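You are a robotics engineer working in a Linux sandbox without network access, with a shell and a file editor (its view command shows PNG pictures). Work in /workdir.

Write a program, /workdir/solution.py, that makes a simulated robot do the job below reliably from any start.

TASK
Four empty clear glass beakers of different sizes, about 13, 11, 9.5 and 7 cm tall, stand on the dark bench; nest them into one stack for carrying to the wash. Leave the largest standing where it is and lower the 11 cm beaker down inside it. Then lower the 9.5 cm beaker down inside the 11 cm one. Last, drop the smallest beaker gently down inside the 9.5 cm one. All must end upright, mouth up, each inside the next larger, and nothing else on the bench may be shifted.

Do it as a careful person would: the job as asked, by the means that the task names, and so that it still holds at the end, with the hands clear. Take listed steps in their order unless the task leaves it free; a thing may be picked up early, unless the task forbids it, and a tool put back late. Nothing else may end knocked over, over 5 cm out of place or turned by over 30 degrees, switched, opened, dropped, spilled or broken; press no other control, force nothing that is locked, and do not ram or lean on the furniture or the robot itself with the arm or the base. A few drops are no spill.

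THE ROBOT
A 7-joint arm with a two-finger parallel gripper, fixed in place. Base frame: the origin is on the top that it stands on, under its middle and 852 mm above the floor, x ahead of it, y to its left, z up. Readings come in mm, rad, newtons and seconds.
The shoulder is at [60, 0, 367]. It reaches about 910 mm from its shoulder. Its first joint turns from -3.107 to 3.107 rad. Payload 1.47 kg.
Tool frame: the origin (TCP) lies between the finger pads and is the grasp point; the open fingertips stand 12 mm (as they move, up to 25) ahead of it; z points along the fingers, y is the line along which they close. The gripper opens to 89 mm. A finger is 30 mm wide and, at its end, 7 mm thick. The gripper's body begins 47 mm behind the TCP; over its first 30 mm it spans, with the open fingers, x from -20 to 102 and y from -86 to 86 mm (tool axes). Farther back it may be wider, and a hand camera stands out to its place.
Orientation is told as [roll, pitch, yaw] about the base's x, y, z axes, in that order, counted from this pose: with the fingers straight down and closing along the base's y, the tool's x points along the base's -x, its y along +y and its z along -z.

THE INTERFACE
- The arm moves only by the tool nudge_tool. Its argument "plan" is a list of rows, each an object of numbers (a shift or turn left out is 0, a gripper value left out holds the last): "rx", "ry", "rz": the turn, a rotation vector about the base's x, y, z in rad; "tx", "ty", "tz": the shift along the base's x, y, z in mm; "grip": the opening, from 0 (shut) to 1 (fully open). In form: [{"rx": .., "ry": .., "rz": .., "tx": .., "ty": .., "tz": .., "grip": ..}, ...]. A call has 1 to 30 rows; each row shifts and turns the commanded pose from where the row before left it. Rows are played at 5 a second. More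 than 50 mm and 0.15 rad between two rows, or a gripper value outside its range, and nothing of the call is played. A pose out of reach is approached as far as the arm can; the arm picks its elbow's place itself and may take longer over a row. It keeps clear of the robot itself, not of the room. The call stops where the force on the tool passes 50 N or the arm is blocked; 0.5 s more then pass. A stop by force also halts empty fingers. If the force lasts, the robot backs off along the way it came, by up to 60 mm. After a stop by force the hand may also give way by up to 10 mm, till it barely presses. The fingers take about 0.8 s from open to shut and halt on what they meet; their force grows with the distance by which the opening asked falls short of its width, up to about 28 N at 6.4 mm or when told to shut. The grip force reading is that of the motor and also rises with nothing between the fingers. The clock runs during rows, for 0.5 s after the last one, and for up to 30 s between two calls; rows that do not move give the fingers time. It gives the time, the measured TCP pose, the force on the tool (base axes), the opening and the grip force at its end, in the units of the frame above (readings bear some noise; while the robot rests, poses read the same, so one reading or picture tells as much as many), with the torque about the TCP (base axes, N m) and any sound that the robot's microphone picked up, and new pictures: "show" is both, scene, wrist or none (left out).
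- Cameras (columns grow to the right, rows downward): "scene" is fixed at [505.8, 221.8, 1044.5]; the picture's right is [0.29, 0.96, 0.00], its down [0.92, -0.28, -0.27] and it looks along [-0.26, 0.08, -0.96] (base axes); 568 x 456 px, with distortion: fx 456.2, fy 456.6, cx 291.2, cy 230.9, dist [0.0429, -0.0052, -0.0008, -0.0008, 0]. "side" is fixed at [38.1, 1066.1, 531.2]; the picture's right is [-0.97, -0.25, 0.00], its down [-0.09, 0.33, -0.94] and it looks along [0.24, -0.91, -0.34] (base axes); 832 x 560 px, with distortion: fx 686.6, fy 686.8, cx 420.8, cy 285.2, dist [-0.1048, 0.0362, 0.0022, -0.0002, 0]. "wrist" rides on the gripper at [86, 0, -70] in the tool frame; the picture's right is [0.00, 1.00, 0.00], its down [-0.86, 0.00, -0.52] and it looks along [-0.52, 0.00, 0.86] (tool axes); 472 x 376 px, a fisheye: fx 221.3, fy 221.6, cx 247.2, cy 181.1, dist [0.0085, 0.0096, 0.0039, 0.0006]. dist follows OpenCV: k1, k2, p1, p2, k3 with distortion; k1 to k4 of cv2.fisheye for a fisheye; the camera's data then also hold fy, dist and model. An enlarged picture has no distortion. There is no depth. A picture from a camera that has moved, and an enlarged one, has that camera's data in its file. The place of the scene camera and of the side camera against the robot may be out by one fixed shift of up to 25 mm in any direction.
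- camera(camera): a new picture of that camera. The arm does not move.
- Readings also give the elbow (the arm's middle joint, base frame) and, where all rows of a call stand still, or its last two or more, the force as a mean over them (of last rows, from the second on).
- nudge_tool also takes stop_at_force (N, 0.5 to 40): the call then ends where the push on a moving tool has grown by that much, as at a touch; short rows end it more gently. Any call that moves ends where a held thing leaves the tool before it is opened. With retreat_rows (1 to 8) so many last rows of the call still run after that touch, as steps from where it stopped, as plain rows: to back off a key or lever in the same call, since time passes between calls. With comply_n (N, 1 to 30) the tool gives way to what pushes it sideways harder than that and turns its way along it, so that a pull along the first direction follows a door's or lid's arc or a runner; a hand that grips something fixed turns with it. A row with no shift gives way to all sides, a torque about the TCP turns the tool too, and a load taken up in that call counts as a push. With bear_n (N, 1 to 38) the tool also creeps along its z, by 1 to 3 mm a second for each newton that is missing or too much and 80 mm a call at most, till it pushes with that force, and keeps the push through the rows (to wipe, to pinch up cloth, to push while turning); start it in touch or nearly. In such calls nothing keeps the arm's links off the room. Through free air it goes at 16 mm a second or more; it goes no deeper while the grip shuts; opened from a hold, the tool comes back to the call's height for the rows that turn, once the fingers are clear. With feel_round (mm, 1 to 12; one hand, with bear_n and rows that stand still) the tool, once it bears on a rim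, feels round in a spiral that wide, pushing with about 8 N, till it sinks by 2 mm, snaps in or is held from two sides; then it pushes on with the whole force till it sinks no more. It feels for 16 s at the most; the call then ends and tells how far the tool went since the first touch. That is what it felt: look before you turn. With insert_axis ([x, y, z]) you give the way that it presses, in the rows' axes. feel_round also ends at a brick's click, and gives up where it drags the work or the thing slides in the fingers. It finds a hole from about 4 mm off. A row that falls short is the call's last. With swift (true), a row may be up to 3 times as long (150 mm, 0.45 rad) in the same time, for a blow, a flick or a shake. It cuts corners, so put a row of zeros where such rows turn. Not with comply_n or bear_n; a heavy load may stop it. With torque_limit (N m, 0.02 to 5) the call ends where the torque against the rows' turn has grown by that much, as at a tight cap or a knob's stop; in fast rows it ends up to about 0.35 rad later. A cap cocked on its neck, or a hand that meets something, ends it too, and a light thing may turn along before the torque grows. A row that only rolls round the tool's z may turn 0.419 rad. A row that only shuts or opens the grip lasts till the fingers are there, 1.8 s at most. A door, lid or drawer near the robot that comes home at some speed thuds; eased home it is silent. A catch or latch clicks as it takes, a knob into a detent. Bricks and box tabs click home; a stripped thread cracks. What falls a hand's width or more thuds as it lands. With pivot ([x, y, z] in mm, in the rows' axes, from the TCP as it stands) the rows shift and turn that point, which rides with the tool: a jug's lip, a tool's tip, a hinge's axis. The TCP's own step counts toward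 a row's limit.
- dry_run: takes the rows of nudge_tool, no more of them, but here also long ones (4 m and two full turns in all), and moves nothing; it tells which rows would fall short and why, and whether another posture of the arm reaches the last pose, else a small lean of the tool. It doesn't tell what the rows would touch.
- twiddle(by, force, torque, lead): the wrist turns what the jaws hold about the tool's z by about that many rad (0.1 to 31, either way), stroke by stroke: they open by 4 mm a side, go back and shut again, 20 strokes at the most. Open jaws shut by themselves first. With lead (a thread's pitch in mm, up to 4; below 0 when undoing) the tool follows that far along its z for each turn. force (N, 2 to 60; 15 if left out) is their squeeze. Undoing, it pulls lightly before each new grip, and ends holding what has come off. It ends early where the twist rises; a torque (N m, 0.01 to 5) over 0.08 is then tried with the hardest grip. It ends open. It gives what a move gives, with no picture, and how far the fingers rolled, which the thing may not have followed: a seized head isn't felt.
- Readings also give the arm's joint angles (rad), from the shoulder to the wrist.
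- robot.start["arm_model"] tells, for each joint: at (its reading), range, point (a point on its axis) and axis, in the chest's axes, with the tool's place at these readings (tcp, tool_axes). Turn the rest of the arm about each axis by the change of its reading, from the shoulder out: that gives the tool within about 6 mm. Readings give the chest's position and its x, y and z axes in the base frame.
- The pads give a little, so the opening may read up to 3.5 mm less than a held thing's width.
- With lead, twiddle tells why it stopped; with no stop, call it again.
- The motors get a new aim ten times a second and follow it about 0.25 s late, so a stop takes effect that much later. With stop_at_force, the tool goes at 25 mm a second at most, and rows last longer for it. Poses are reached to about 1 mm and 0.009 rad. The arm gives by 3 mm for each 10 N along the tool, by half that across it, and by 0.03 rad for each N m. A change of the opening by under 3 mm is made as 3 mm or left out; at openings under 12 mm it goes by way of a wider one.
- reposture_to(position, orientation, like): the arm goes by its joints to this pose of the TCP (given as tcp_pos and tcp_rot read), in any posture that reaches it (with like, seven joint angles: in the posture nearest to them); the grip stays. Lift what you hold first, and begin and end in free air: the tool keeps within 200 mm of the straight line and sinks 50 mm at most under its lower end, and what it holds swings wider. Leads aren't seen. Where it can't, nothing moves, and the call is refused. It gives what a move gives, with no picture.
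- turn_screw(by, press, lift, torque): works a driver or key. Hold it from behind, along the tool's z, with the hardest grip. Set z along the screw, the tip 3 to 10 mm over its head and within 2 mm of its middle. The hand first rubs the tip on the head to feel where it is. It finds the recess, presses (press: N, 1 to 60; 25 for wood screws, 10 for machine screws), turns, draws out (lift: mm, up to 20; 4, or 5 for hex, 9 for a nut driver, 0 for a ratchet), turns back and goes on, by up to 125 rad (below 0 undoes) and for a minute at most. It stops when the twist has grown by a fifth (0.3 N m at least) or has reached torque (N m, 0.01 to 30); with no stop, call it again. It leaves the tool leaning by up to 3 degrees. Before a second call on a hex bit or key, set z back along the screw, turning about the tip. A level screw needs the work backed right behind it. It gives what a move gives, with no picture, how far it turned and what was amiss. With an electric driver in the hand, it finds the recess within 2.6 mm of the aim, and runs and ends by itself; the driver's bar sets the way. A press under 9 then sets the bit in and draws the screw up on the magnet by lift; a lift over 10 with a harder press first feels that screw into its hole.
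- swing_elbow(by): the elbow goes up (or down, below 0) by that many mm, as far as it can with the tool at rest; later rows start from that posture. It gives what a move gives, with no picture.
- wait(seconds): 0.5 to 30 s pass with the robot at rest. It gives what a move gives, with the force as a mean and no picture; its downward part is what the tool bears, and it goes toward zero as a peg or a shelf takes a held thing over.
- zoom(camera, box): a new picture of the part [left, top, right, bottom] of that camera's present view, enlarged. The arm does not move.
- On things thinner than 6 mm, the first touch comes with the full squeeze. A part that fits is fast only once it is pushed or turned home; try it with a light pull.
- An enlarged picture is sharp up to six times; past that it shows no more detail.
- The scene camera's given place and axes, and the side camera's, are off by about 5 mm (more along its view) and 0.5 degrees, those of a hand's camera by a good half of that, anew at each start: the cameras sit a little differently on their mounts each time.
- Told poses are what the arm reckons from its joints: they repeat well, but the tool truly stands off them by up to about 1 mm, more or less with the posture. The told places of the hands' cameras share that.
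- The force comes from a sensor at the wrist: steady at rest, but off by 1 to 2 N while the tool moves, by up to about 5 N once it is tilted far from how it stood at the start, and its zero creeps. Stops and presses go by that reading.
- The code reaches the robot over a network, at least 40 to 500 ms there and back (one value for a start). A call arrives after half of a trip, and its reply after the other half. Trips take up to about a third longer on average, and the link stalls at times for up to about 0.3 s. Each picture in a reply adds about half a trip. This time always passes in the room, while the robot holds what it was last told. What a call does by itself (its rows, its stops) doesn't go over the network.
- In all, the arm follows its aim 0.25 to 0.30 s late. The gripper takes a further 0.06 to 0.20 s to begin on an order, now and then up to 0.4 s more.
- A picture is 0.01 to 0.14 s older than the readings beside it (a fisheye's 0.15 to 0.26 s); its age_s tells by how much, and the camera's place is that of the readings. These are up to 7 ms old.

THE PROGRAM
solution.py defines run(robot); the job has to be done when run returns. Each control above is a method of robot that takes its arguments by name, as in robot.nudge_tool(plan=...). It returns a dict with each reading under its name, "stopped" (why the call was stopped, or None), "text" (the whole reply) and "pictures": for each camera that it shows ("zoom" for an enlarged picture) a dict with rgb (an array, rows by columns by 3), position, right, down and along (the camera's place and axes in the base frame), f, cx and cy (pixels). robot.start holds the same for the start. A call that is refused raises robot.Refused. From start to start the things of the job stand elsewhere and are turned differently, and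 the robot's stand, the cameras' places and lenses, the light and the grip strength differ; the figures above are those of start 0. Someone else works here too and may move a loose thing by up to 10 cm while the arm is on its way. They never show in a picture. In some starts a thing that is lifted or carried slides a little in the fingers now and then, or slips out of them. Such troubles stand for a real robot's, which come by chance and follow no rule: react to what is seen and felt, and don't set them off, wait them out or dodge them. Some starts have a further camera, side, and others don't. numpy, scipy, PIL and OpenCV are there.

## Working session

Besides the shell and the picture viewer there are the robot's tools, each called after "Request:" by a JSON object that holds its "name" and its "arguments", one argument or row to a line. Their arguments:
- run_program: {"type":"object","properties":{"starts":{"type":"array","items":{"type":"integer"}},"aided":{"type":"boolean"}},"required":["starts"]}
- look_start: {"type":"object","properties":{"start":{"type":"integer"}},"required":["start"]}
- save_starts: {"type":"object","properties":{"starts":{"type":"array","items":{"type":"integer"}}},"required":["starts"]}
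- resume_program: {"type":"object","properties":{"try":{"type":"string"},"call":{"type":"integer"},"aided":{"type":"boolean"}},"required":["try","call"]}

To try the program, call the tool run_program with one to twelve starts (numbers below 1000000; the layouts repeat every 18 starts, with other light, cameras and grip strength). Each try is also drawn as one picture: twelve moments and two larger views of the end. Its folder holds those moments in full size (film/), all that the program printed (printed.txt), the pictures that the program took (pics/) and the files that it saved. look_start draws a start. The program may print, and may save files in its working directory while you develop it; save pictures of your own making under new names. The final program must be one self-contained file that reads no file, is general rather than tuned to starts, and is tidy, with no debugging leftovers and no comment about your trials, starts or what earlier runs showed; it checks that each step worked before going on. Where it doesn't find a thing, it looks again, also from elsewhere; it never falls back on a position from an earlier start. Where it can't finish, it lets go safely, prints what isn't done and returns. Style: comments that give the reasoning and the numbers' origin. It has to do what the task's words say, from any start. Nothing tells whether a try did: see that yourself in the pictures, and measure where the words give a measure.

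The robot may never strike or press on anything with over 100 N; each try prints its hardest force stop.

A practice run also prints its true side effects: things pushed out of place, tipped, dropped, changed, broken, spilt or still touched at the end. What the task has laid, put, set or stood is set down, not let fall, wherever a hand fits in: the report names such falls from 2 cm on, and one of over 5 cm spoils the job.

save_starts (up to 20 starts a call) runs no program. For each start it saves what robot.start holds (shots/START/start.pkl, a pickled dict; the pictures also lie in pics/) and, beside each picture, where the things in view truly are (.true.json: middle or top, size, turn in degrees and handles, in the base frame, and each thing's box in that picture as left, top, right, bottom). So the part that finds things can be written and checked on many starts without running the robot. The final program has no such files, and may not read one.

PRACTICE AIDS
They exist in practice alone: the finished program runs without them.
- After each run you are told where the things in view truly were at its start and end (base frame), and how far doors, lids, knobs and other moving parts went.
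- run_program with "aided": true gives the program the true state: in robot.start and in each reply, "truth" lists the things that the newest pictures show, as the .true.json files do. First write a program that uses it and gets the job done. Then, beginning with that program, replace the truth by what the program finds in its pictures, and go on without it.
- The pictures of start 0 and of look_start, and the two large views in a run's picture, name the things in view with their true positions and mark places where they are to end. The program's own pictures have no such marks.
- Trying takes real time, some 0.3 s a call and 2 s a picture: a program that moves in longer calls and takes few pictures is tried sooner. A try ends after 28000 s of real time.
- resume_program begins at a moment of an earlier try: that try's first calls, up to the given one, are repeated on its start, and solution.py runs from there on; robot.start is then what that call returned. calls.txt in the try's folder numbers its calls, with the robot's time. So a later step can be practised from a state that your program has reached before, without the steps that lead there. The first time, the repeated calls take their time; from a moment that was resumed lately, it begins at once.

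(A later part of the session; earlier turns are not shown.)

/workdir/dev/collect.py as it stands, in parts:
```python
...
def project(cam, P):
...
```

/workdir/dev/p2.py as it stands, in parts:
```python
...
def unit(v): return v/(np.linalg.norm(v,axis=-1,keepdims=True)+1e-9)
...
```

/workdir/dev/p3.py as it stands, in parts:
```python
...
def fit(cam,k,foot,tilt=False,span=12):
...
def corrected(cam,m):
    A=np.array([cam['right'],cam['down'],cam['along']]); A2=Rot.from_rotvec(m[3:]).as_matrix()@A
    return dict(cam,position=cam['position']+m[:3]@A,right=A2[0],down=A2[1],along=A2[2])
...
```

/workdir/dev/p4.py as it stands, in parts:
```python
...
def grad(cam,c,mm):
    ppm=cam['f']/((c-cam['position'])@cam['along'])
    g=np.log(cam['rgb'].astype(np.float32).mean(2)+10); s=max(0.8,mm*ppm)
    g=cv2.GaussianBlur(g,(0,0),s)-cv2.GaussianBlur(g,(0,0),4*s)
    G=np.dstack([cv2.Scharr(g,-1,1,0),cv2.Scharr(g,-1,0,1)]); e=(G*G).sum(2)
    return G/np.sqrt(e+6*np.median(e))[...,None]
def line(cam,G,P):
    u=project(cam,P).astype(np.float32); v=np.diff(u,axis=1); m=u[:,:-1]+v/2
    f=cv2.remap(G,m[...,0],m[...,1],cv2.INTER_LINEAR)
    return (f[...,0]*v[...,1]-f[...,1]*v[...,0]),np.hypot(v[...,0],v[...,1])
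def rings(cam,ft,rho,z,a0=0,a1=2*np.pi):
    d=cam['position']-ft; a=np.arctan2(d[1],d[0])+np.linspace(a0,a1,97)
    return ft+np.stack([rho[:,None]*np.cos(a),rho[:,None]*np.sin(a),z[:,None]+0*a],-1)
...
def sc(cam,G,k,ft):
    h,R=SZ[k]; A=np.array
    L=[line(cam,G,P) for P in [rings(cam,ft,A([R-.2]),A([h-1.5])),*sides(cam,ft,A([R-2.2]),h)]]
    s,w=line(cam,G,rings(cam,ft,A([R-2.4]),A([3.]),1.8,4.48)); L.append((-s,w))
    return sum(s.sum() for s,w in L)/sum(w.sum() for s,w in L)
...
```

View /tmp/a.png

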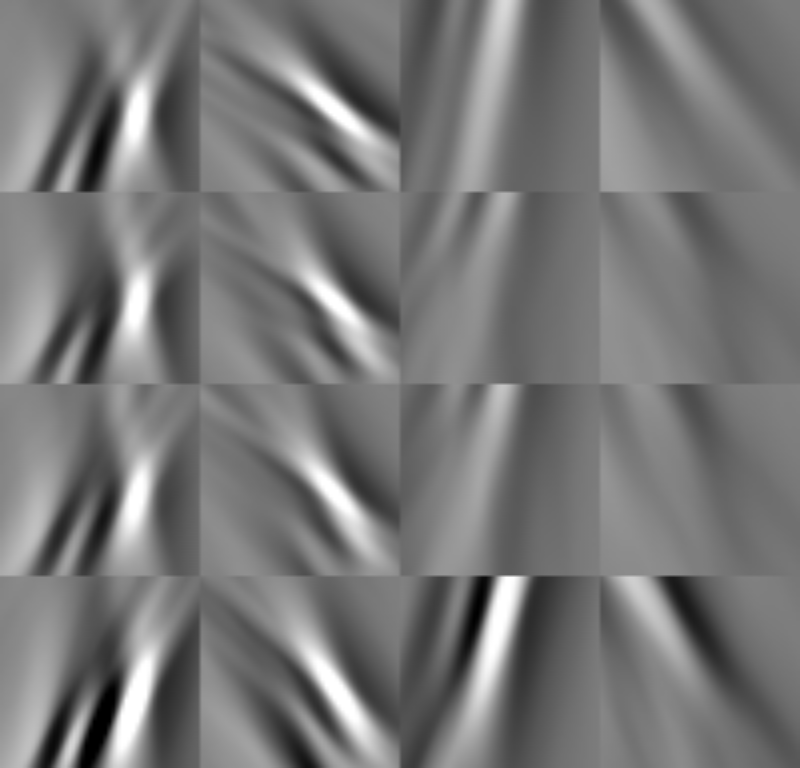

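```bash
cd /workdir; ls; ls dev runs; cat dev/base.py; cat dev/collect.py
```

```text
dev
pics
runs
shots
solution.py
start0
dev:
base.py
collect.py
p1.py
p2.py
p3.py
p4.py
truth.py
v1.py

runs:
002_start8
003_start8
005_start8
006_start8
007_start0
007_start15
007_start4
008_start1
008_start10
008_start14
008_start16
008_start17
008_start2
008_start3
008_start5
008_start8
009_start16
010_start16
011_start16
import numpy as np, cv2, pickle, json
from scipy.spatial.transform import Rotation as Rot

def project(cam, P):
    P=np.asarray(P,float)
    d=P-np.asarray(cam['position'])
    x=d@np.asarray(cam['right']); y=d@np.asarray(cam['down']); z=d@np.asarray(cam['along'])
    fx=cam['f']; fy=cam.get('fy',fx)
    m=cam.get('model'); k=cam.get('dist')
    if m=='fisheye':
        r=np.hypot(x,y)+1e-9; th=np.arctan2(r,z); t2=th*th
        td=th*(1+t2*(k[0]+t2*(k[1]+t2*(k[2]+t2*k[3]))))
        a=x/r*td; b=y/r*td
    else:
        a=x/z; b=y/z
        if k is not None:
            r2=a*a+b*b; g=1+r2*(k[0]+r2*(k[1]+r2*k[4]))
            a,b=a*g+2*k[2]*a*b+k[3]*(r2+2*a*a), b*g+k[2]*(r2+2*b*b)+2*k[3]*a*b
    return np.stack([fx*a+cam['cx'],fy*b+cam['cy']],-1)

class Arm:
    def __init__(s,robot):
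        s.r=robot; s.last=robot.start
        s.p=np.array(robot.start['tcp_pos'],float); s.R=Rot.from_euler('xyz',robot.start['tcp_rot'])
    def go(s,p=None,yaw=None,R=None,grip=None,step=40,rest=0,**kw):
        p=s.p if p is None else np.array(p,float)
        if R is None: R=s.R if yaw is None else Rot.from_euler('z',yaw)
        d=p-s.p; rv=(R*s.R.inv()).as_rotvec()
        n=max(1,int(np.ceil(max(np.linalg.norm(d)/step,np.linalg.norm(rv)/0.14))))
        rows=[dict(tx=d[0]/n,ty=d[1]/n,tz=d[2]/n,rx=rv[0]/n,ry=rv[1]/n,rz=rv[2]/n) for _ in range(n)]
        if grip is not None: rows[0]['grip']=grip
        rows+=[dict(tx=0.0) for _ in range(rest)]
        while rows:
            k=dict(kw)
            if len(rows)>30: k.pop('show',None)
            s.last=s.r.nudge_tool(plan=rows[:30],**k); rows=rows[30:]
            if s.last['stopped']:
                print('STOP',s.last['stopped']); s.p=np.array(s.last['tcp_pos']); s.R=Rot.from_euler('xyz',s.last['tcp_rot']); return s.last
        s.p=p; s.R=R
        return s.last
def brief(r): return {k:r.get(k) for k in ['clock','tcp_pos','tcp_rot','ft_force','wrist_torque','width','grip_force','stopped']}
import numpy as np, cv2, pickle, json
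from scipy.spatial.transform import Rotation as Rot

def project(cam, P):
    P=np.asarray(P,float)
    d=P-np.asarray(cam['position'])
    x=d@np.asarray(cam['right']); y=d@np.asarray(cam['down']); z=d@np.asarray(cam['along'])
    fx=cam['f']; fy=cam.get('fy',fx)
    m=cam.get('model'); k=cam.get('dist')
    if m=='fisheye':
        r=np.hypot(x,y)+1e-9; th=np.arctan2(r,z); t2=th*th
        td=th*(1+t2*(k[0]+t2*(k[1]+t2*(k[2]+t2*k[3]))))
        a=x/r*td; b=y/r*td
    else:
        a=x/z; b=y/z
        if k is not None:
            r2=a*a+b*b; g=1+r2*(k[0]+r2*(k[1]+r2*k[4]))
            a,b=a*g+2*k[2]*a*b+k[3]*(r2+2*a*a), b*g+k[2]*(r2+2*b*b)+2*k[3]*a*b
    return np.stack([fx*a+cam['cx'],fy*b+cam['cy']],-1)


SZ=[(127,47),(111,41),(95,35),(70,26.5)]
SH=np.array([60,0,367.])
def az(p): return np.arctan2(p[1],p[0]-60)
def rot(yaw,lean): return Rot.from_euler('xyz',[0,lean,yaw])
def reach(p,yaw,lean):
    z=rot(yaw,lean).apply([0,0,-1]); f=np.asarray(p)-247*z
    u=f-SH; u[2]=0; u-=z*(u@z); u/=np.linalg.norm(u)
    return np.linalg.norm(f-76*u-SH)
class Arm:
    def __init__(s,robot): s.r=robot; s.last=robot.start
    @property
    def p(s): return np.array(s.last['tcp_pos'])
    @property
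    def rpy(s):
        e=np.array(s.last['tcp_rot']); g=az(s.p)+np.pi-s.last['joint angles'][6]
        e[2]+=2*np.pi*np.round((g-e[2])/2/np.pi); return e
    def go(s,p=None,yaw=None,lean=None,grip=None,step=30,rest=0,**kw):
        p0,e0=s.p,s.rpy
        p=p0 if p is None else np.array(p,float)
        e=e0 if yaw is None else np.array([0,lean,yaw])
        n=max(1,int(np.ceil(max(np.linalg.norm(p-p0)/step,np.linalg.norm(e-e0)/0.13))))
        t=np.linspace(0,1,n+1)[:,None]
        P=p0+t*(p-p0); R=Rot.from_euler('xyz',e0+t*(e-e0))
        rows=[dict(zip(['tx','ty','tz','rx','ry','rz'],map(float,[*d,*r]))) for d,r in zip(np.diff(P,axis=0),(R[1:]*R[:-1].inv()).as_rotvec())]
        if grip is not None: rows[0]['grip']=grip/89
        rows+=[dict(tx=0.0) for _ in range(rest)]
        while rows:
            s.last=s.r.nudge_tool(plan=rows[:30],**kw); rows=rows[30:]
            if s.last['stopped']:
                if 'as was asked' not in s.last['stopped']: print('STOP',s.last['stopped'],s.last['tcp_pos'],s.last['clock'],s.last['text'][-300:])
                return s.last
        if np.linalg.norm(s.p-p)>3.5: print('SHORT',p.round(),s.p,s.last['text'][-200:])
        return s.last
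def run(robot):
    out=[]; things={}
    try: run2(robot,out,things)
    finally: pickle.dump((out,things),open('out.pkl','wb'))
def run2(robot,out,things):
    a=Arm(robot); B={}
    def note(r):
        old={k:v.copy() for k,v in B.items()}
        for t in r['truth']:
            things[t['name']+str(np.round(np.array(t.get('centre',[0]))/50))]=t
            if 'beaker' in t['name'] and 'top' in t and t['size'][0]==66: B[0]=np.array([*t['top'][:2],t['top'][2]-4,t['yaw'],0])
        for t in r['truth']:
            if 'beaker' in t['name'] and 'centre' in t:
                B[{127:0,111:1,95:2,70:3}[int(t['size'][2])]]=np.array([*t['centre'][:2],t['foot_top_z'][0],t['yaw'],t['tilt']])
        for k in old:
            if k!=held[0] and np.linalg.norm(old[k][:2]-B[k][:2])>4: print('MOVED',k,old[k],B[k],'tcp',a.p,a.last['clock'])
    held=[None]
    def keep(tag,r):
        note(r)
        for c,p in r['pictures'].items():
            out.append(dict(p,tag=tag,cam=c,B={k:v.copy() for k,v in B.items()},tcp=a.p,rpy=a.rpy,width=a.last['width'],joints=a.last['joint angles'],elbow=a.last['elbow']))
    keep('start',robot.start)
    W=dict(robot.start['pictures']['wrist'])
    R0=Rot.from_euler('xyz',a.rpy).inv(); mount={k:R0.apply(W[k]-(a.p if k=='position' else 0)) for k in ['position','right','down','along']}
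    def zoom(tag,k,c,margin=18):
        R=Rot.from_euler('xyz',a.rpy); cam=dict(W,**{k:R.apply(v) for k,v in mount.items()}); cam['position']=cam['position']+a.p
        h,r=SZ[k]; t=np.linspace(0,6.28,24); r+=margin
        P=np.concatenate([np.stack([c[0]+r*np.cos(t),c[1]+r*np.sin(t),0*t+c[2]+z],-1) for z in (0,h)]); u=project(cam,P)
        lo=np.maximum(u.min(0),[60,0]); hi=np.minimum(u.max(0),[435,330])
        keep(tag,robot.zoom(camera='wrist',box=[int(v) for v in (*lo,*hi)]))
    for c in ('scene','side'):
        if c in robot.start['pictures']:
            h,w=robot.start['pictures'][c]['rgb'].shape[:2]
            for x in (0,.42):
                for y in (0,.42): keep('tile_'+c,robot.zoom(camera=c,box=[int(x*w),int(y*h),int((x+.58)*w),int((y+.58)*h)]))
    rng=np.random.default_rng()
    def choose(groups):
        q0=a.last['joint angles'][6]
        for lean in np.radians(np.arange(0,30,2)):
            ys=[]
            for pts in groups:
                ok=[q for q in np.arange(-2.4,2.41,0.3) if all(150<reach(p,az(pts[0])+np.pi-q,lean)<635 for p in pts)]
                def cost(q):
                    y=az(pts[0])+np.pi-q; cam=pts[0][:2]-85*np.array([np.cos(y),np.sin(y)]); c=abs(q-q0)
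                    if pts[0][2]<95 and np.linalg.norm(pts[0][:2]-B[0][:2])>20: c+=max(0,90-np.linalg.norm(cam-B[0][:2]))
                    return c+abs(q-0.5)*1.2
                if ok: ys.append(az(pts[0])+np.pi-min(ok,key=cost))
            if len(ys)==len(groups): return ys,lean
    def hover(k,noise,z):
        c=B[k][:3]+[*rng.normal(0,noise,2),0]; top=c+[0,0,SZ[k][0]]
        p=np.array([*c[:2],z]); r=np.hypot(p[0]-60,p[1])
        (y,),l=choose([[p]])
        if a.p[2]>300:
            p1=p.copy(); p1[:2]=SH[:2]+(p[:2]-SH[:2])*min(1,600/r); p1[2]=max(340,a.p[2]-60)
            a.go(p1,y,0)
        a.go(p,y,l,rest=2,grip=89)
        return c
    for k in range(4):
        c=hover(k,10,245); keep(f'hover{k}',robot.camera(camera='wrist')); zoom(f'hoverz{k}',k,B[k][:3],40)
    k=min(range(3),key=lambda k:abs(np.hypot(B[k][0]-60,B[k][1])-500))
    for q,l,d in [(-1.8,0.3,70),(-0.6,-0.25,110),(0.6,0.3,110),(1.8,-0.25,70)]:
        c=B[k][:3]; y=az(c)+np.pi-q; z=rot(y,l).apply([0,0,-1]); p=c+[0,0,SZ[k][0]]-z*(d+127-SZ[k][0])
        if reach(p,y,l)>635: l=0; p=c+[0,0,127+d]
        a.go(p,y,l,rest=2); zoom(f'cal{k}',k,c)
    for k,dep,tip,w0,w1 in [(1,29,22,28,53),(2,24,23,16,41),(3,18,24.5,3,25)]:
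      for attempt in range(2):
        hover(0,2,185); zoom('tgt',0,B[0][:3])
        a.go(a.p*[1,1,0]+[0,0,190]); hover(k,2,165); zoom(f'src{k}',k,B[k][:3]); keep('x',robot.camera(camera='wrist'))
        if B[k][4]>10: print('TIPPED',k,B[k]); break
        h=SZ[k][0]; c=B[k][:3].copy(); T=B[0][:3].copy(); up=np.array([0,0,145.])
        (y0,y1),l=choose([[c+[0,0,h],c+[0,0,h]+up],[T+[0,0,105],T+[0,0,h]+up]])
        if l>0.33: print('FAR',k); break
        def G(c,y): return c+[0,0,h-dep/4]+rot(y,l).apply([0,0,-1])*(0.75*dep-tip)
        ax=rot(y0,l).apply([0,0,-1]); pre=G(c,y0)-ax*(dep+14)
        a.go([*pre[:2],165],y0,l,grip=w0); a.go(pre,y0,l); r=a.go(pre,y0,l,rest=5); f0=r['mean force'][2]
        r=a.go(G(c,y0),y0,l,step=4,stop_at_force=3)
        if r['stopped']: print('insert stop',k,a.p-G(c,y0))
        r=a.go(grip=w1,rest=3); w=r['width']; held[0]=k
        r=a.go(G(c,y0)+up,y0,l,step=20,rest=5); f1=r.get('mean force',[0,0,9])[2]; zoom(f'held{k}',k,c+up); b1=B[k].copy()
        r=a.go(G(T,y1)+up,y1,l,step=25); r=a.go(G(T,y1)+up,y1,l,rest=5); f2=r.get('mean force',[0,0,9])[2]; zoom(f'over{k}',k,T+up,30); keep(f'overw{k}',robot.camera(camera='wrist'))
        print(k,'lean',round(np.degrees(l)),'w',w,'wt',round(f0-f1,2),round(f0-f2,2),'lift',(b1[:3]-c-up).round(),b1[4],'over',(B[k][:3]-B[0][:3]-up).round(),B[k][4])
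        if B[k][2]<100: print('LOST',k,B[k]); held[0]=None; keep('lost',robot.camera(camera='scene')); continue
        T=B[0][:3].copy(); p=a.p; p[:2]+=T[:2]-B[k][:2]; a.go(p)
        p[2]=G(T,y1)[2]; r=a.go(p,step=5,stop_at_force=3); zoom(f'down{k}',0,T)
        print('   down tcp above bench',round(a.p[2]-T[2],1),'foot',B[k][2]-T[2],'elbow',r['elbow'])
        r=a.go(grip=w0,rest=3); a.go(a.p-rot(y1,l).apply([0,0,-1])*50,step=10); a.go([*a.p[:2],185],rest=2); zoom('after',0,T); held[0]=None
        break
    hover(0,2,185); zoom('tgt',0,B[0][:3])
    print('END',[(B[k][:3]-B[0][:3]).tolist() for k in (1,2,3)])
```

```bash
cd /workdir; cat dev/p2.py; cat dev/p3.py; cat dev/p4.py; cat dev/v1.py; cat dev/truth.py
```

```text
import sys,time,glob; sys.path.insert(0,'/workdir/dev')
from base import *; from truth import *
from scipy import ndimage as ndi
SZ=[(127,47),(111,41),(95,35),(70,26.5)]
UP=np.array([0,0,1.])
def unit(v): return v/(np.linalg.norm(v,axis=-1,keepdims=True)+1e-9)
def field(rgb,s1=1.0,s0=0.8,nf=2.0,bg=0.7):
    g=np.log(rgb.astype(np.float32).mean(2)+10)
    g=cv2.GaussianBlur(g,(0,0),s0)
    gx=cv2.Scharr(g,-1,1,0); gy=cv2.Scharr(g,-1,0,1)
    e=gx*gx+gy*gy
    n=np.median(e[rgb.max(2)>8])*nf
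    T=np.dstack([gx*gx-gy*gy,2*gx*gy,e])
    T=cv2.GaussianBlur(T/np.sqrt(e+n)[...,None],(0,0),s1)
    F=T[...,:2]/(T[...,2:]+np.sqrt(n)*0.7)
    return F-bg*cv2.GaussianBlur(F,(0,0),5*s1)
def outline(eye,k,foot,axis,n=4):
    h,R=SZ[k]; r=R-2.2
    foot=np.atleast_2d(foot)[:,None]; axis=np.broadcast_to(axis,(len(foot),3))[:,None]
    d=eye-foot; d=d-axis*(d*axis).sum(-1,keepdims=True); D=np.linalg.norm(d,axis=-1,keepdims=True)
    u=unit(d); v=np.cross(axis,u)
    a=np.linspace(0,2*np.pi,8*n+1)[:,None]; ring=np.cos(a)*u+np.sin(a)*v
    c=np.minimum(r/(D+1e-9),1); s=np.sqrt(1-c*c); z=np.linspace(5,h-8,2*n+1)[:,None]*(D>r)
    return [foot+axis*(h-1.5)+(R-1)*ring, foot+axis*2+(r-1)*ring, foot+r*(c*u+s*v)+z*axis, foot+r*(c*u-s*v)+z*axis]
def sectors(cam,F,k,foot,axis=UP,n=4):
    S=[];W=[]
    for P,w in zip(outline(cam['position'],k,foot,axis,n),(1,.6,1,1)):
        u=project(cam,P).astype(np.float32); v=np.diff(u,axis=1); m=u[:,:-1]+v/2
        f=cv2.remap(F,m[...,0],m[...,1],cv2.INTER_LINEAR)
        L=np.hypot(v[...,0],v[...,1])+1e-6
        s=-(f[...,0]*(v[...,0]**2-v[...,1]**2)+f[...,1]*2*v[...,0]*v[...,1])/L**2
        S.append(s); W.append(L*w)
    S=np.hstack(S); W=np.hstack(W)
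    return S.reshape(len(S),-1,n).mean(2),W.reshape(len(S),-1,n).sum(2)
def score(cam,F,k,foot,axis=UP,n=4,lam=0.5):
    S,W=sectors(cam,F,k,foot,axis,n); W=W/W.sum(1,keepdims=True)
    m=(S*W).sum(1)
    return m-lam*np.sqrt((W*(S-m[:,None])**2).sum(1))
def search(cam,step=3,z0=-5,**kw):
    ppm=cam['f']/(cam['position'][2]/max(0.45,-cam['along'][2]))
    F=field(cam['rgb'],max(0.8,1.3*ppm),**kw)
    X,Y=np.meshgrid(np.arange(-50,950,step),np.arange(-800,800,step)); C=np.stack([X,Y,0*X+z0],-1).astype(float)
    P=C+[0,0,45]; u=project(cam,P); H,W=F.shape[:2]; rr=np.hypot(X-60,Y)
    ok=(u[...,0]>0)&(u[...,0]<W)&(u[...,1]>0)&(u[...,1]<H)&((P-cam['position'])@cam['along']>50)&(rr<860)&(rr>170)
    S=np.zeros((4,)+X.shape); c=C[ok]
    if not len(c): return []
    for k in range(4): S[k][ok]=np.concatenate([score(cam,F,k,c[i:i+1000]) for i in range(0,len(c),1000)])
    M=S.max(0); pk=np.argwhere((M==ndi.maximum_filter(M,21))&(M>0.05))
    return sorted([(M[i,j],S[:,i,j].argmax(),C[i,j,:2]) for i,j in pk],key=lambda t:-t[0])
def show(pk,B):
    o=[];kept=[]
    for sc,k,p in sorted(pk,key=lambda t:-t[0]):
        if any(np.linalg.norm(p-q)<40 for q in kept): continue
        kept.append(p)
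        j=min(B,key=lambda j:np.linalg.norm(B[j][:2]-p)); d=np.linalg.norm(B[j][:2]-p)
        o.append(f"{sc*100:.0f}"+(f"[{k}{'=' if j==k else '!'}{d:.0f}]" if d<45 else '-'))
    return ' '.join(o[:6])
if __name__=='__main__':
  for f in sorted(glob.glob('/workdir/runs/00[78]*/out.pkl'))[int(sys.argv[1])::2]:
    o,_=pickle.load(open(f,'rb')); B=[p for p in o if p['tag']=='hover3'][0]['B']
    print(f[-15:-8],'scene',show(sum([search(p) for p in o if p['tag']=='tile_scene'],[]),B),'| raw',show(search(o[0]),B))
    print('     ',' | '.join(show(search(p),B) for p in o if p['tag'] in ('hover0','hover1','hover2','hover3')),flush=True)
from p2 import *
from scipy.optimize import minimize,least_squares
def fld(cam,c,mm):
    ppm=cam['f']/((c-cam['position'])@cam['along'])
    return field(cam['rgb'],max(0.8,mm*ppm),s0=max(0.8,0.35*mm*ppm))
def fit(cam,k,foot,tilt=False,span=12):
    h=SZ[k][0]; F=fld(cam,foot+[0,0,h*.7],1.5)
    g=np.arange(-span,span+1,2.); G=foot+np.stack(np.meshgrid(g,g,[-6,0,6.]),-1).reshape(-1,3)
    s=score(cam,F,k,G); foot=G[s.argmax()]; s0=s.max()
    F=fld(cam,foot+[0,0,h*.7],0.9); ray=unit(foot+[0,0,h/2]-cam['position'])
    def pose(p):
        f=foot+[p[0],p[1],0]+ray*3*p[2]
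        return (f-[p[3],p[4],0],unit(np.array([2*p[3],2*p[4],h]))) if tilt else (f,UP)
    n=5 if tilt else 3
    r=minimize(lambda p:-score(cam,F,k,*pose(p),n=12,lam=0)[0],np.zeros(n),method='Nelder-Mead',options=dict(initial_simplex=np.vstack([np.zeros(n),np.eye(n)]),xatol=0.03,fatol=1e-4))
    return (*pose(r.x),s0,score(cam,F,k,*pose(r.x),n=12)[0])
def corrected(cam,m):
    A=np.array([cam['right'],cam['down'],cam['along']]); A2=Rot.from_rotvec(m[3:]).as_matrix()@A
    return dict(cam,position=cam['position']+m[:3]@A,right=A2[0],down=A2[1],along=A2[2])
def calib(obs,k):
    h=SZ[k][0]
    def res(p):
        r=[p[3:6]/3,p[6:]/0.005]
        for cam,f,ax in obs:
            c=corrected(cam,p[3:])
            for z,sd in ((0,.5),(h,.3)):
                q=f+ax*z; d=np.linalg.norm(q-cam['position'])
                r.append((project(c,p[:3]+UP*z)-project(cam,q))*d/cam['f']/sd)
            r.append([(np.linalg.norm(p[:3]+UP*h-c['position'])-d)/2])
        return np.concatenate(r)
    s=least_squares(res,np.r_[obs[0][1],np.zeros(6)],loss='soft_l1',x_scale=[1]*6+[.003]*3)
    return s.x[:3],s.x[3:],s.fun[6:].reshape(-1,5)
if __name__=='__main__':
  np.set_printoptions(precision=1,suppress=True,linewidth=200)
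  E={}
  for f in sorted(glob.glob('/workdir/runs/00[78]*/out.pkl')):
    o,_=pickle.load(open(f,'rb')); cal=[p for p in o if p['tag'].startswith('cal')]; k=int(cal[0]['tag'][-1])
    obs=[(p,*fit(p,k,p['B'][k][:3],True)[:2]) for p in cal]
    c,m,r=calib(obs,k)
    print(f[-15:-8],k,'err',c-cal[0]['B'][k][:3],'mount',m[:3],m[3:]*1000,'res',r.mean(0),np.abs(r).max().round(1))
    for p in o:
        t=p['tag']
        if t[:-1] in('src','hoverz','held','over','down') or t in('tgt','after'):
            k=0 if t[:3] in('tgt','aft','dow') else int(t[-1]); b=p['B'][k][:3]; cam=corrected(p,m)
            ft,ax,s0,s1=fit(cam,k,b,t[:4] in('held','over'))
            mid=ft+ax*SZ[k][0]*.7; ray=mid-cam['position']; e=ft+ray/ray[2]*(b[2]+c[2]-cal[0]['B'][0][2]-ft[2])-b
            E.setdefault(t,[]).append([*Rot.from_euler('z',-p['rpy'][2]).apply(e)[:2],ft[2]-b[2],s0*100,s1*100,np.degrees(np.arccos(ax[2]))])
  for t,e in sorted(E.items()): e=np.array(e); print(t,'mean',e.mean(0),'sd',e.std(0),'min',e.min(0),'max',e.max(0))
from p3 import *
def grad(cam,c,mm):
    ppm=cam['f']/((c-cam['position'])@cam['along'])
    g=np.log(cam['rgb'].astype(np.float32).mean(2)+10); s=max(0.8,mm*ppm)
    g=cv2.GaussianBlur(g,(0,0),s)-cv2.GaussianBlur(g,(0,0),4*s)
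    G=np.dstack([cv2.Scharr(g,-1,1,0),cv2.Scharr(g,-1,0,1)]); e=(G*G).sum(2)
    return G/np.sqrt(e+6*np.median(e))[...,None]
def line(cam,G,P):
    u=project(cam,P).astype(np.float32); v=np.diff(u,axis=1); m=u[:,:-1]+v/2
    f=cv2.remap(G,m[...,0],m[...,1],cv2.INTER_LINEAR)
    return (f[...,0]*v[...,1]-f[...,1]*v[...,0]),np.hypot(v[...,0],v[...,1])
def rings(cam,ft,rho,z,a0=0,a1=2*np.pi):
    d=cam['position']-ft; a=np.arctan2(d[1],d[0])+np.linspace(a0,a1,97)
    return ft+np.stack([rho[:,None]*np.cos(a),rho[:,None]*np.sin(a),z[:,None]+0*a],-1)
def sides(cam,ft,r,h):
    d=cam['position']-ft; D=np.hypot(*d[:2]); al=np.arccos(np.minimum(r/D,1))[:,None]; z=np.linspace(5,h-10,25)[None]*(D>r)[:,None]
    return [ft+np.stack([r[:,None]*np.cos(a)+0*z,r[:,None]*np.sin(a)+0*z,zz],-1) for a,zz in((np.arctan2(d[1],d[0])+al,z),(np.arctan2(d[1],d[0])-al,z[:,::-1]))]
def sc(cam,G,k,ft):
    h,R=SZ[k]; A=np.array
    L=[line(cam,G,P) for P in [rings(cam,ft,A([R-.2]),A([h-1.5])),*sides(cam,ft,A([R-2.2]),h)]]
    s,w=line(cam,G,rings(cam,ft,A([R-2.4]),A([3.]),1.8,4.48)); L.append((-s,w))
    return sum(s.sum() for s,w in L)/sum(w.sum() for s,w in L)
if __name__=='__main__':
  rr=np.arange(-7,3,.2); zz=np.arange(-8,8,.25); RR,ZZ=[x.ravel() for x in np.meshgrid(rr,zz)]
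  M=np.zeros((4,4,len(RR))); Sd=np.zeros((4,len(rr))); N=np.zeros(4); dz=[[] for _ in range(4)]
  for f in sorted(glob.glob('/workdir/runs/00[78]*/out.pkl')):
    o,_=pickle.load(open(f,'rb')); first=True
    for p in o:
        t=p['tag']
        if t[:-1] in('src','hoverz','cal') or (t=='tgt' and first):
            if t=='tgt': first=False
            k=0 if t=='tgt' else int(t[-1]); h,R=SZ[k]
            if p['B'][k][4]>5: continue
            ft=fit(p,k,p['B'][k][:3])[0]; ray=unit(ft+[0,0,h/2]-p['position'])
            for mm in(1,.4):
                G=grad(p,ft+[0,0,h],mm)
                r=minimize(lambda x:-sc(p,G,k,ft+[x[0],x[1],0]+ray*3*x[2]),np.zeros(3),method='Nelder-Mead',options=dict(initial_simplex=np.vstack([np.zeros(3),np.eye(3)]),xatol=0.03,fatol=1e-4)); x=r.x
                ft=ft+[x[0],x[1],0]+ray*3*x[2]
            dz[k].append(ft[2]-p['B'][k][2])
            for j,(z0,a0,a1) in enumerate([(h,-1.5,1.5),(h,1.6,4.7),(0,-1.2,1.2),(0,1.6,4.7)]):
                s,w=line(p,G,rings(p,ft,R+RR,z0+ZZ,a0,a1)); M[k,j]+=s.sum(1)/w.sum(1)
            for P in sides(p,ft,R+rr,h): s,w=line(p,G,P); Sd[k]+=s.sum(1)/(w.sum(1)+5)
            N[k]+=1
  im=np.vstack([np.hstack([(M[k,j]/N[k]).reshape(len(zz),-1)[::-1] for j in range(4)]) for k in range(4)])
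  cv2.imwrite('/tmp/a.png',cv2.resize(np.clip(128+200*im,0,255).astype(np.uint8),None,fx=4,fy=3))
  for k in range(4):
    print(k,'side',rr[Sd[k].argmax()].round(1),(Sd[k].max()/N[k]/2).round(2),'dz',np.mean(dz[k]).round(1),np.std(dz[k]).round(1))
    for j in range(4): print('    ',j,*[f'({RR[i]:.1f},{ZZ[i]:.1f}) {M[k,j,i]/N[k]:.2f}' for i in (M[k,j].argmax(),M[k,j].argmin())])
from p3 import *
def draw(cam,k,ft,ax,size=800):
    a=cam['rgb'][...,::-1].astype(np.float32); m=np.median(a); a=np.clip((a-m)*4+110,0,255).astype(np.uint8)
    s=size/max(a.shape[:2]); a=cv2.resize(a,None,fx=s,fy=s,interpolation=cv2.INTER_CUBIC)
    for P in outline(cam['position'],k,ft,ax,5):
        for u in (project(cam,P[0])+.5)*s-.5: cv2.circle(a,tuple((u*16).astype(int)),24,(0,0,255),-1,cv2.LINE_AA,4)
    b=np.zeros((size,size,3),np.uint8); b[:a.shape[0],:a.shape[1]]=a; return b
if __name__=='__main__':
    o,_=pickle.load(open('/workdir/runs/008_start8/out.pkl','rb')); d={}
    for p in o: d.setdefault(p['tag'],p)
    cv2.imwrite('/tmp/a.png',np.hstack([draw(d[t],k,*fit(d[t],k,d[t]['B'][k][:3])[:2]) for t,k in (('cal1',1),('held2',2))]))
import json,glob,numpy as np
def from_things(things,B=None):
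    B={} if B is None else B
    for t in things:
        if 'beaker' not in t['name']: continue
        if 'centre' in t:
            k={127:0,111:1,95:2,70:3}[int(round(t['size'][2]))]
            B[k]=np.array([*t['centre'][:2],t['foot_top_z'][0],t['yaw'],t['tilt']])
    for t in things:
        if 'beaker' in t['name'] and 'top' in t:
            k={66:0,57:1,48:2}[int(t['size'][0])]
            if k not in B: B[k]=np.array([*t['top'][:2],t['top'][2]-4,t['yaw'],0])
    return B
def start_truth(i):
    th=[]
    for f in glob.glob(f'/workdir/shots/{i}/pics/*.true.json'): th+=json.load(open(f))['things']
    return from_things(th)
```

```bash
cd /workdir; cat > dev/z1.py <<'E'
from p3 import *
for f in sorted(glob.glob('/workdir/runs/00[78]*/out.pkl')):
    o,_=pickle.load(open(f,'rb')); d={}
    for p in o: d.setdefault(p['tag'],p)
    res=[]
    for k in range(4):
        a=d[f'hover{k}']; b=d[f'hoverz{k}']; H,W=b['rgb'].shape[:2]
        X,Y=np.meshgrid(np.arange(W),np.arange(H))
        P=b['position']+100*(((X-b['cx'])/b['f'])[...,None]*b['right']+((Y-b['cy'])/b['f'])[...,None]*b['down']+b['along'])
        u=project(a,P).astype(np.float32); w=cv2.remap(a['rgb'],u[...,0],u[...,1],cv2.INTER_CUBIC)
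        g=lambda x:(lambda y:cv2.GaussianBlur(y,(0,0),3)-cv2.GaussianBlur(y,(0,0),12))(np.log(x.mean(2).astype(np.float32)+10))
        try:
            cc,M=cv2.findTransformECC(g(b['rgb']),g(w),np.eye(2,3,dtype=np.float32),cv2.MOTION_AFFINE)
            res.append((round(cc,2),M[0,0].round(3).item(),M[1,1].round(3).item(),(M@[W/2,H/2,1]-[W/2,H/2]).round(1).tolist()))
        except Exception as e: res.append(None)
    print(f[-15:-8],a['f'],a['dist'],b['f'],b['rgb'].shape,[r and (r[0],round(r[1],3),round(r[2],3),r[3]) for r in res])
E
python dev/z1.py; cat start0/pics/000_wrist.json; python -c "
import pickle
o,t=pickle.load(open('/workdir/runs/008_start8/out.pkl','rb'))
for k,v in list(t.items())[:14]: print(v)"
```

```text
_start0 221.3 [0.0085 0.0096 0.0039 0.0006] 879.5 (472, 472, 3) [(0.97, 1.001, 1.001, [-0.8, -1.0]), (0.91, 1.002, 1.001, [-1.1, -1.6]), (0.95, 1.001, 1.004, [-1.3, -1.7]), (0.85, 1.003, 1.003, [-2.5, -2.7])]
start15 221.3 [0.0085 0.0096 0.0039 0.0006] 879.5 (472, 472, 3) [(0.94, 0.999, 0.999, [-1.4, -0.5]), (0.87, 1.002, 1.003, [-0.5, -1.7]), (0.93, 0.999, 1.007, [-0.7, -1.6]), (0.89, 1.004, 1.002, [-0.9, -1.9])]
_start1 221.3 [0.0085 0.0096 0.0039 0.0006] 957.8 (472, 472, 3) [(0.97, 1.003, 1.007, [-1.4, -1.4]), (0.95, 0.998, 1.005, [-1.0, -0.8]), (0.89, 0.999, 1.002, [-1.2, -1.5]), (0.94, 1.003, 1.004, [-3.0, -2.5])]
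start10 221.3 [0.0085 0.0096 0.0039 0.0006] 863.0 (472, 472, 3) [(0.96, 0.998, 1.001, [-1.2, -0.8]), (0.95, 0.995, 1.004, [-1.8, -1.5]), (0.96, 1.001, 1.0, [-0.7, -1.5]), (0.95, 1.003, 1.01, [-1.5, -2.7])]
start14 221.3 [0.0085 0.0096 0.0039 0.0006] 812.9 (472, 472, 3) [(0.95, 1.0, 1.002, [-1.2, -1.0]), (0.94, 0.994, 0.989, [-0.7, -0.7]), (0.94, 0.998, 1.007, [-1.0, -1.8]), (0.94, 1.003, 1.004, [-2.6, -2.3])]
start16 221.3 [0.0085 0.0096 0.0039 0.0006] 842.8 (472, 472, 3) [(0.94, 0.998, 1.004, [-1.0, -1.5]), (0.94, 1.001, 1.004, [-0.9, -1.5]), (0.86, 1.0, 1.003, [-1.9, -1.6]), (0.84, 1.0, 1.009, [-2.2, -2.6])]
start17 221.3 [0.0085 0.0096 0.0039 0.0006] 973.6 (472, 472, 3) [(0.97, 0.999, 1.001, [-1.4, -1.0]), (0.96, 0.999, 1.005, [-1.3, -1.1]), (0.89, 1.001, 1.003, [-2.6, -1.9]), (0.78, 0.998, 1.005, [-2.9, -1.8])]
_start2 221.3 [0.0085 0.0096 0.0039 0.0006] 821.8 (472, 472, 3) [(0.84, 1.001, 1.0, [-1.4, -0.9]), (0.89, 0.998, 1.002, [-2.0, -1.7]), (0.87, 0.997, 1.005, [-1.1, -0.7]), (0.82, 0.999, 0.999, [-2.0, -2.3])]
_start3 221.3 [0.0085 0.0096 0.0039 0.0006] 861.1 (472, 472, 3) [(0.92, 1.002, 1.002, [-1.3, -1.5]), (0.92, 0.996, 0.997, [-1.2, -1.7]), (0.96, 1.002, 0.997, [-0.9, -2.0]), (0.92, 1.007, 1.003, [-1.2, -1.4])]
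_start5 221.3 [0.0085 0.0096 0.0039 0.0006] 860.3 (472, 472, 3) [(0.96, 1.001, 1.004, [-1.0, -0.9]), (0.93, 0.999, 1.0, [-0.5, -1.6]), (0.86, 1.0, 1.004, [-1.1, -1.7]), (0.92, 1.002, 1.004, [-3.0, -1.5])]
_start8 221.3 [0.0085 0.0096 0.0039 0.0006] 847.9 (472, 472, 3) [(0.95, 0.999, 0.999, [-1.5, -0.9]), (0.9, 0.996, 0.999, [-1.8, -1.2]), (0.86, 1.004, 1.005, [-2.0, -1.7]), (0.9, 1.004, 1.006, [-2.5, -1.3])]
{"position": [6.0, 516.3, 472.9], "right": [-0.0014, 1.0, -0.0015], "down": [0.8557, 0.0019, 0.5175], "along": [0.5175, -0.0006, -0.8557], "f": 221.3, "cx": 247.2, "cy": 181.1, "fy": 221.6, "dist": [0.0085, 0.0096, 0.0039, 0.0006], "model": "fisheye", "age_s": 0.164}{'name': 'glass beaker', 'centre': [434.0, -182.0, 49.0], 'size': [86.0, 82.0, 111.0], 'yaw': -176.0, 'tilt': 0, 'foot_top_z': [-6.0, 105.0]}
{'name': 'beaker', 'top': [273.0, -150.0, 2.0], 'size': [57.0, 57.0], 'yaw': 174.0}
{'name': 'dirty glass beaker', 'centre': [733.0, -178.0, 41.0], 'size': [74.0, 70.0, 95.0], 'yaw': 136.0, 'tilt': 0, 'foot_top_z': [-6.0, 89.0]}
{'name': 'glass beaker', 'centre': [378.0, 67.0, 29.0], 'size': [56.0, 53.0, 70.0], 'yaw': 154.0, 'tilt': 0, 'foot_top_z': [-6.0, 64.0]}
{'name': 'dirty beaker', 'top': [272.0, -150.0, 6.0], 'size': [48.0, 48.0], 'yaw': 115.0}
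{'name': 'glass beaker', 'centre': [273.0, -150.0, 57.0], 'size': [98.0, 94.0, 127.0], 'yaw': -126.0, 'tilt': 0, 'foot_top_z': [-6.0, 121.0]}
{'name': 'rubber stamp', 'centre': [169.0, 17.0, 33.0], 'size': [62.0, 32.0, 78.0], 'yaw': 0.0, 'tilt': 0, 'foot_top_z': [-6.0, 72.0], 'handles': [[169.0, 17.0, 54.0]]}
{'name': 'batch card', 'centre': [89.0, -154.0, -5.0], 'size': [127.0, 76.0, 2.0], 'yaw': 0.0, 'tilt': 0, 'foot_top_z': [-6.0, -4.0]}
{'name': 'safety goggles', 'centre': [386.0, 298.0, 31.0], 'size': [164.0, 159.0, 76.0], 'yaw': 0.0, 'tilt': 1, 'foot_top_z': [-8.0, 70.0]}
{'name': 'pen', 'centre': [567.0, 269.0, -1.0], 'size': [142.0, 12.0, 10.0], 'yaw': 90.0, 'tilt': 0, 'foot_top_z': [-6.0, 4.0]}
{'name': 'stapler arm', 'centre': [118.0, 267.0, 35.0], 'handles': [[79.0, 253.0, 50.0]], 'moves': 'turns', 'axis': [0.35, -0.94, 0.0], 'pivot': [172.0, 287.0, 18.0], 'now': -0.0, 'shut_open': [0.0, 9.0]}
{'name': 'stapler', 'centre': [117.0, 266.0, 10.0], 'size': [150.0, 38.0, 32.0], 'yaw': 20.0, 'tilt': 0, 'foot_top_z': [-6.0, 26.0]}
{'name': 'ring binder', 'centre': [716.0, 290.0, 153.0], 'size': [78.0, 285.0, 318.0], 'yaw': 0.0, 'tilt': 0, 'foot_top_z': [-6.0, 312.0]}
{'name': 'glass beaker', 'centre': [433.0, -182.0, 194.0], 'size': [86.0, 82.0, 111.0], 'yaw': -176.0, 'tilt': 0, 'foot_top_z': [138.0, 250.0]}
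```

```bash
cd /workdir; cat > dev/z2.py <<'E'
from p4 import *
np.set_printoptions(precision=1,suppress=True,linewidth=200)
def nm(fn,n): return minimize(fn,np.zeros(n),method='Nelder-Mead',options=dict(initial_simplex=np.vstack([np.zeros(n),np.eye(n)*.7]),xatol=0.02,fatol=1e-4))
allobs={}
for f in sorted(glob.glob('/workdir/runs/00[78]*/out.pkl')):
    o,_=pickle.load(open(f,'rb')); first=True; obs=[]
    for p in o:
        t=p['tag']
        if t[:-1] in('src','hoverz','cal') or (t=='tgt' and first):
            if t=='tgt': first=False
            k=0 if t=='tgt' else int(t[-1]); h,R=SZ[k]
            if p['B'][k][4]>5: continue
            p=dict(p,cx=p['cx']-.5,cy=p['cy']-.5)
            ft=fit(p,k,p['B'][k][:3])[0]; ray=unit(ft+[0,0,h]-p['position'])
            for mm in(1,.4):
                G=grad(p,ft+[0,0,h],mm)
                x=nm(lambda x:-sc(p,G,k,ft+[x[0],x[1],0]+ray*3*x[2]),3).x
                ft=ft+[x[0],x[1],0]+ray*3*x[2]
            def lip(ft): s,w=line(p,G,rings(p,ft,np.array([R-.2]),np.array([h-1.5]))); return s.sum()/w.sum()
            r=nm(lambda x:-lip(ft+[x[0],x[1],0]+ray*3*x[2]),3); x=r.x; ft=ft+[x[0],x[1],0]+ray*3*x[2]
            if -r.fun>.55: obs.append(({a:b for a,b in p.items() if a!='rgb'},k,ft+[0,0,h-1.5]))
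    allobs[f]=obs
    def res(x):
        r=[]
        for p,k,c in obs:
            h,R=SZ[k]; cam=corrected(p,x[:6]*[1,1,1,.001,.001,.001]); T=p['B'][k][:3]+[0,0,h-1.5]
            d=np.linalg.norm(c-p['position'])
            r+= [*((project(cam,T)-project(p,c))*d/p['f']), (np.linalg.norm(T-cam['position'])/d/(1+x[6]/100+x[7]/R)-1)*R*3]
        return np.array(r)
    s=least_squares(res,np.zeros(8),loss='soft_l1')
    print(f[-15:-8],len(obs),s.x,s.fun.reshape(-1,3).std(0).round(2).tolist())
pickle.dump(allobs,open('/tmp/obs.pkl','wb'))
E
python dev/z2.py
```

```text
_start0 12 [-3.7 -0.2 -1.  -3.4 -3.1 17.2  1.8  1. ] [0.29, 0.48, 0.63]
start15 9 [ 0.5  1.4  4.6  4.3 -5.9 13.1  2.3  1.2] [0.34, 0.41, 0.89]
_start1 11 [  1.    0.2   3.4   6.6  13.4 -12.2   2.9   0.7] [0.45, 0.52, 0.69]
start10 12 [ -1.5  -1.2   8.8 -10.6  -4.6  11.2   1.2   1.4] [0.33, 0.38, 0.84]
start14 11 [-1.5  0.3 -6.5 -0.8 -2.3 -0.   2.5  1.1] [0.3, 0.26, 0.85]
start16 12 [ 3.3 -3.3  7.5  2.6 -0.7 -2.3  2.3  0.9] [0.3, 0.45, 0.41]
start17 12 [ 5.9  0.3  8.1  3.8 -0.5  4.1  3.4  0.8] [0.23, 0.4, 0.78]
_start2 12 [ 0.3 -0.6  2.8  1.4  2.2 -8.5  1.   1.4] [0.34, 0.46, 0.7]
_start3 12 [ 0.9  1.1  6.8  1.5  7.  -7.5  1.5  1.2] [0.46, 0.66, 0.55]
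_start5 12 [ 1.5 -4.8  2.6  6.5 -7.  12.9  1.8  0.9] [0.45, 0.44, 0.47]
_start8 12 [-0.1 -0.9  5.2  4.3 -5.1 17.7  1.5  0.8] [0.57, 0.54, 0.52]
```

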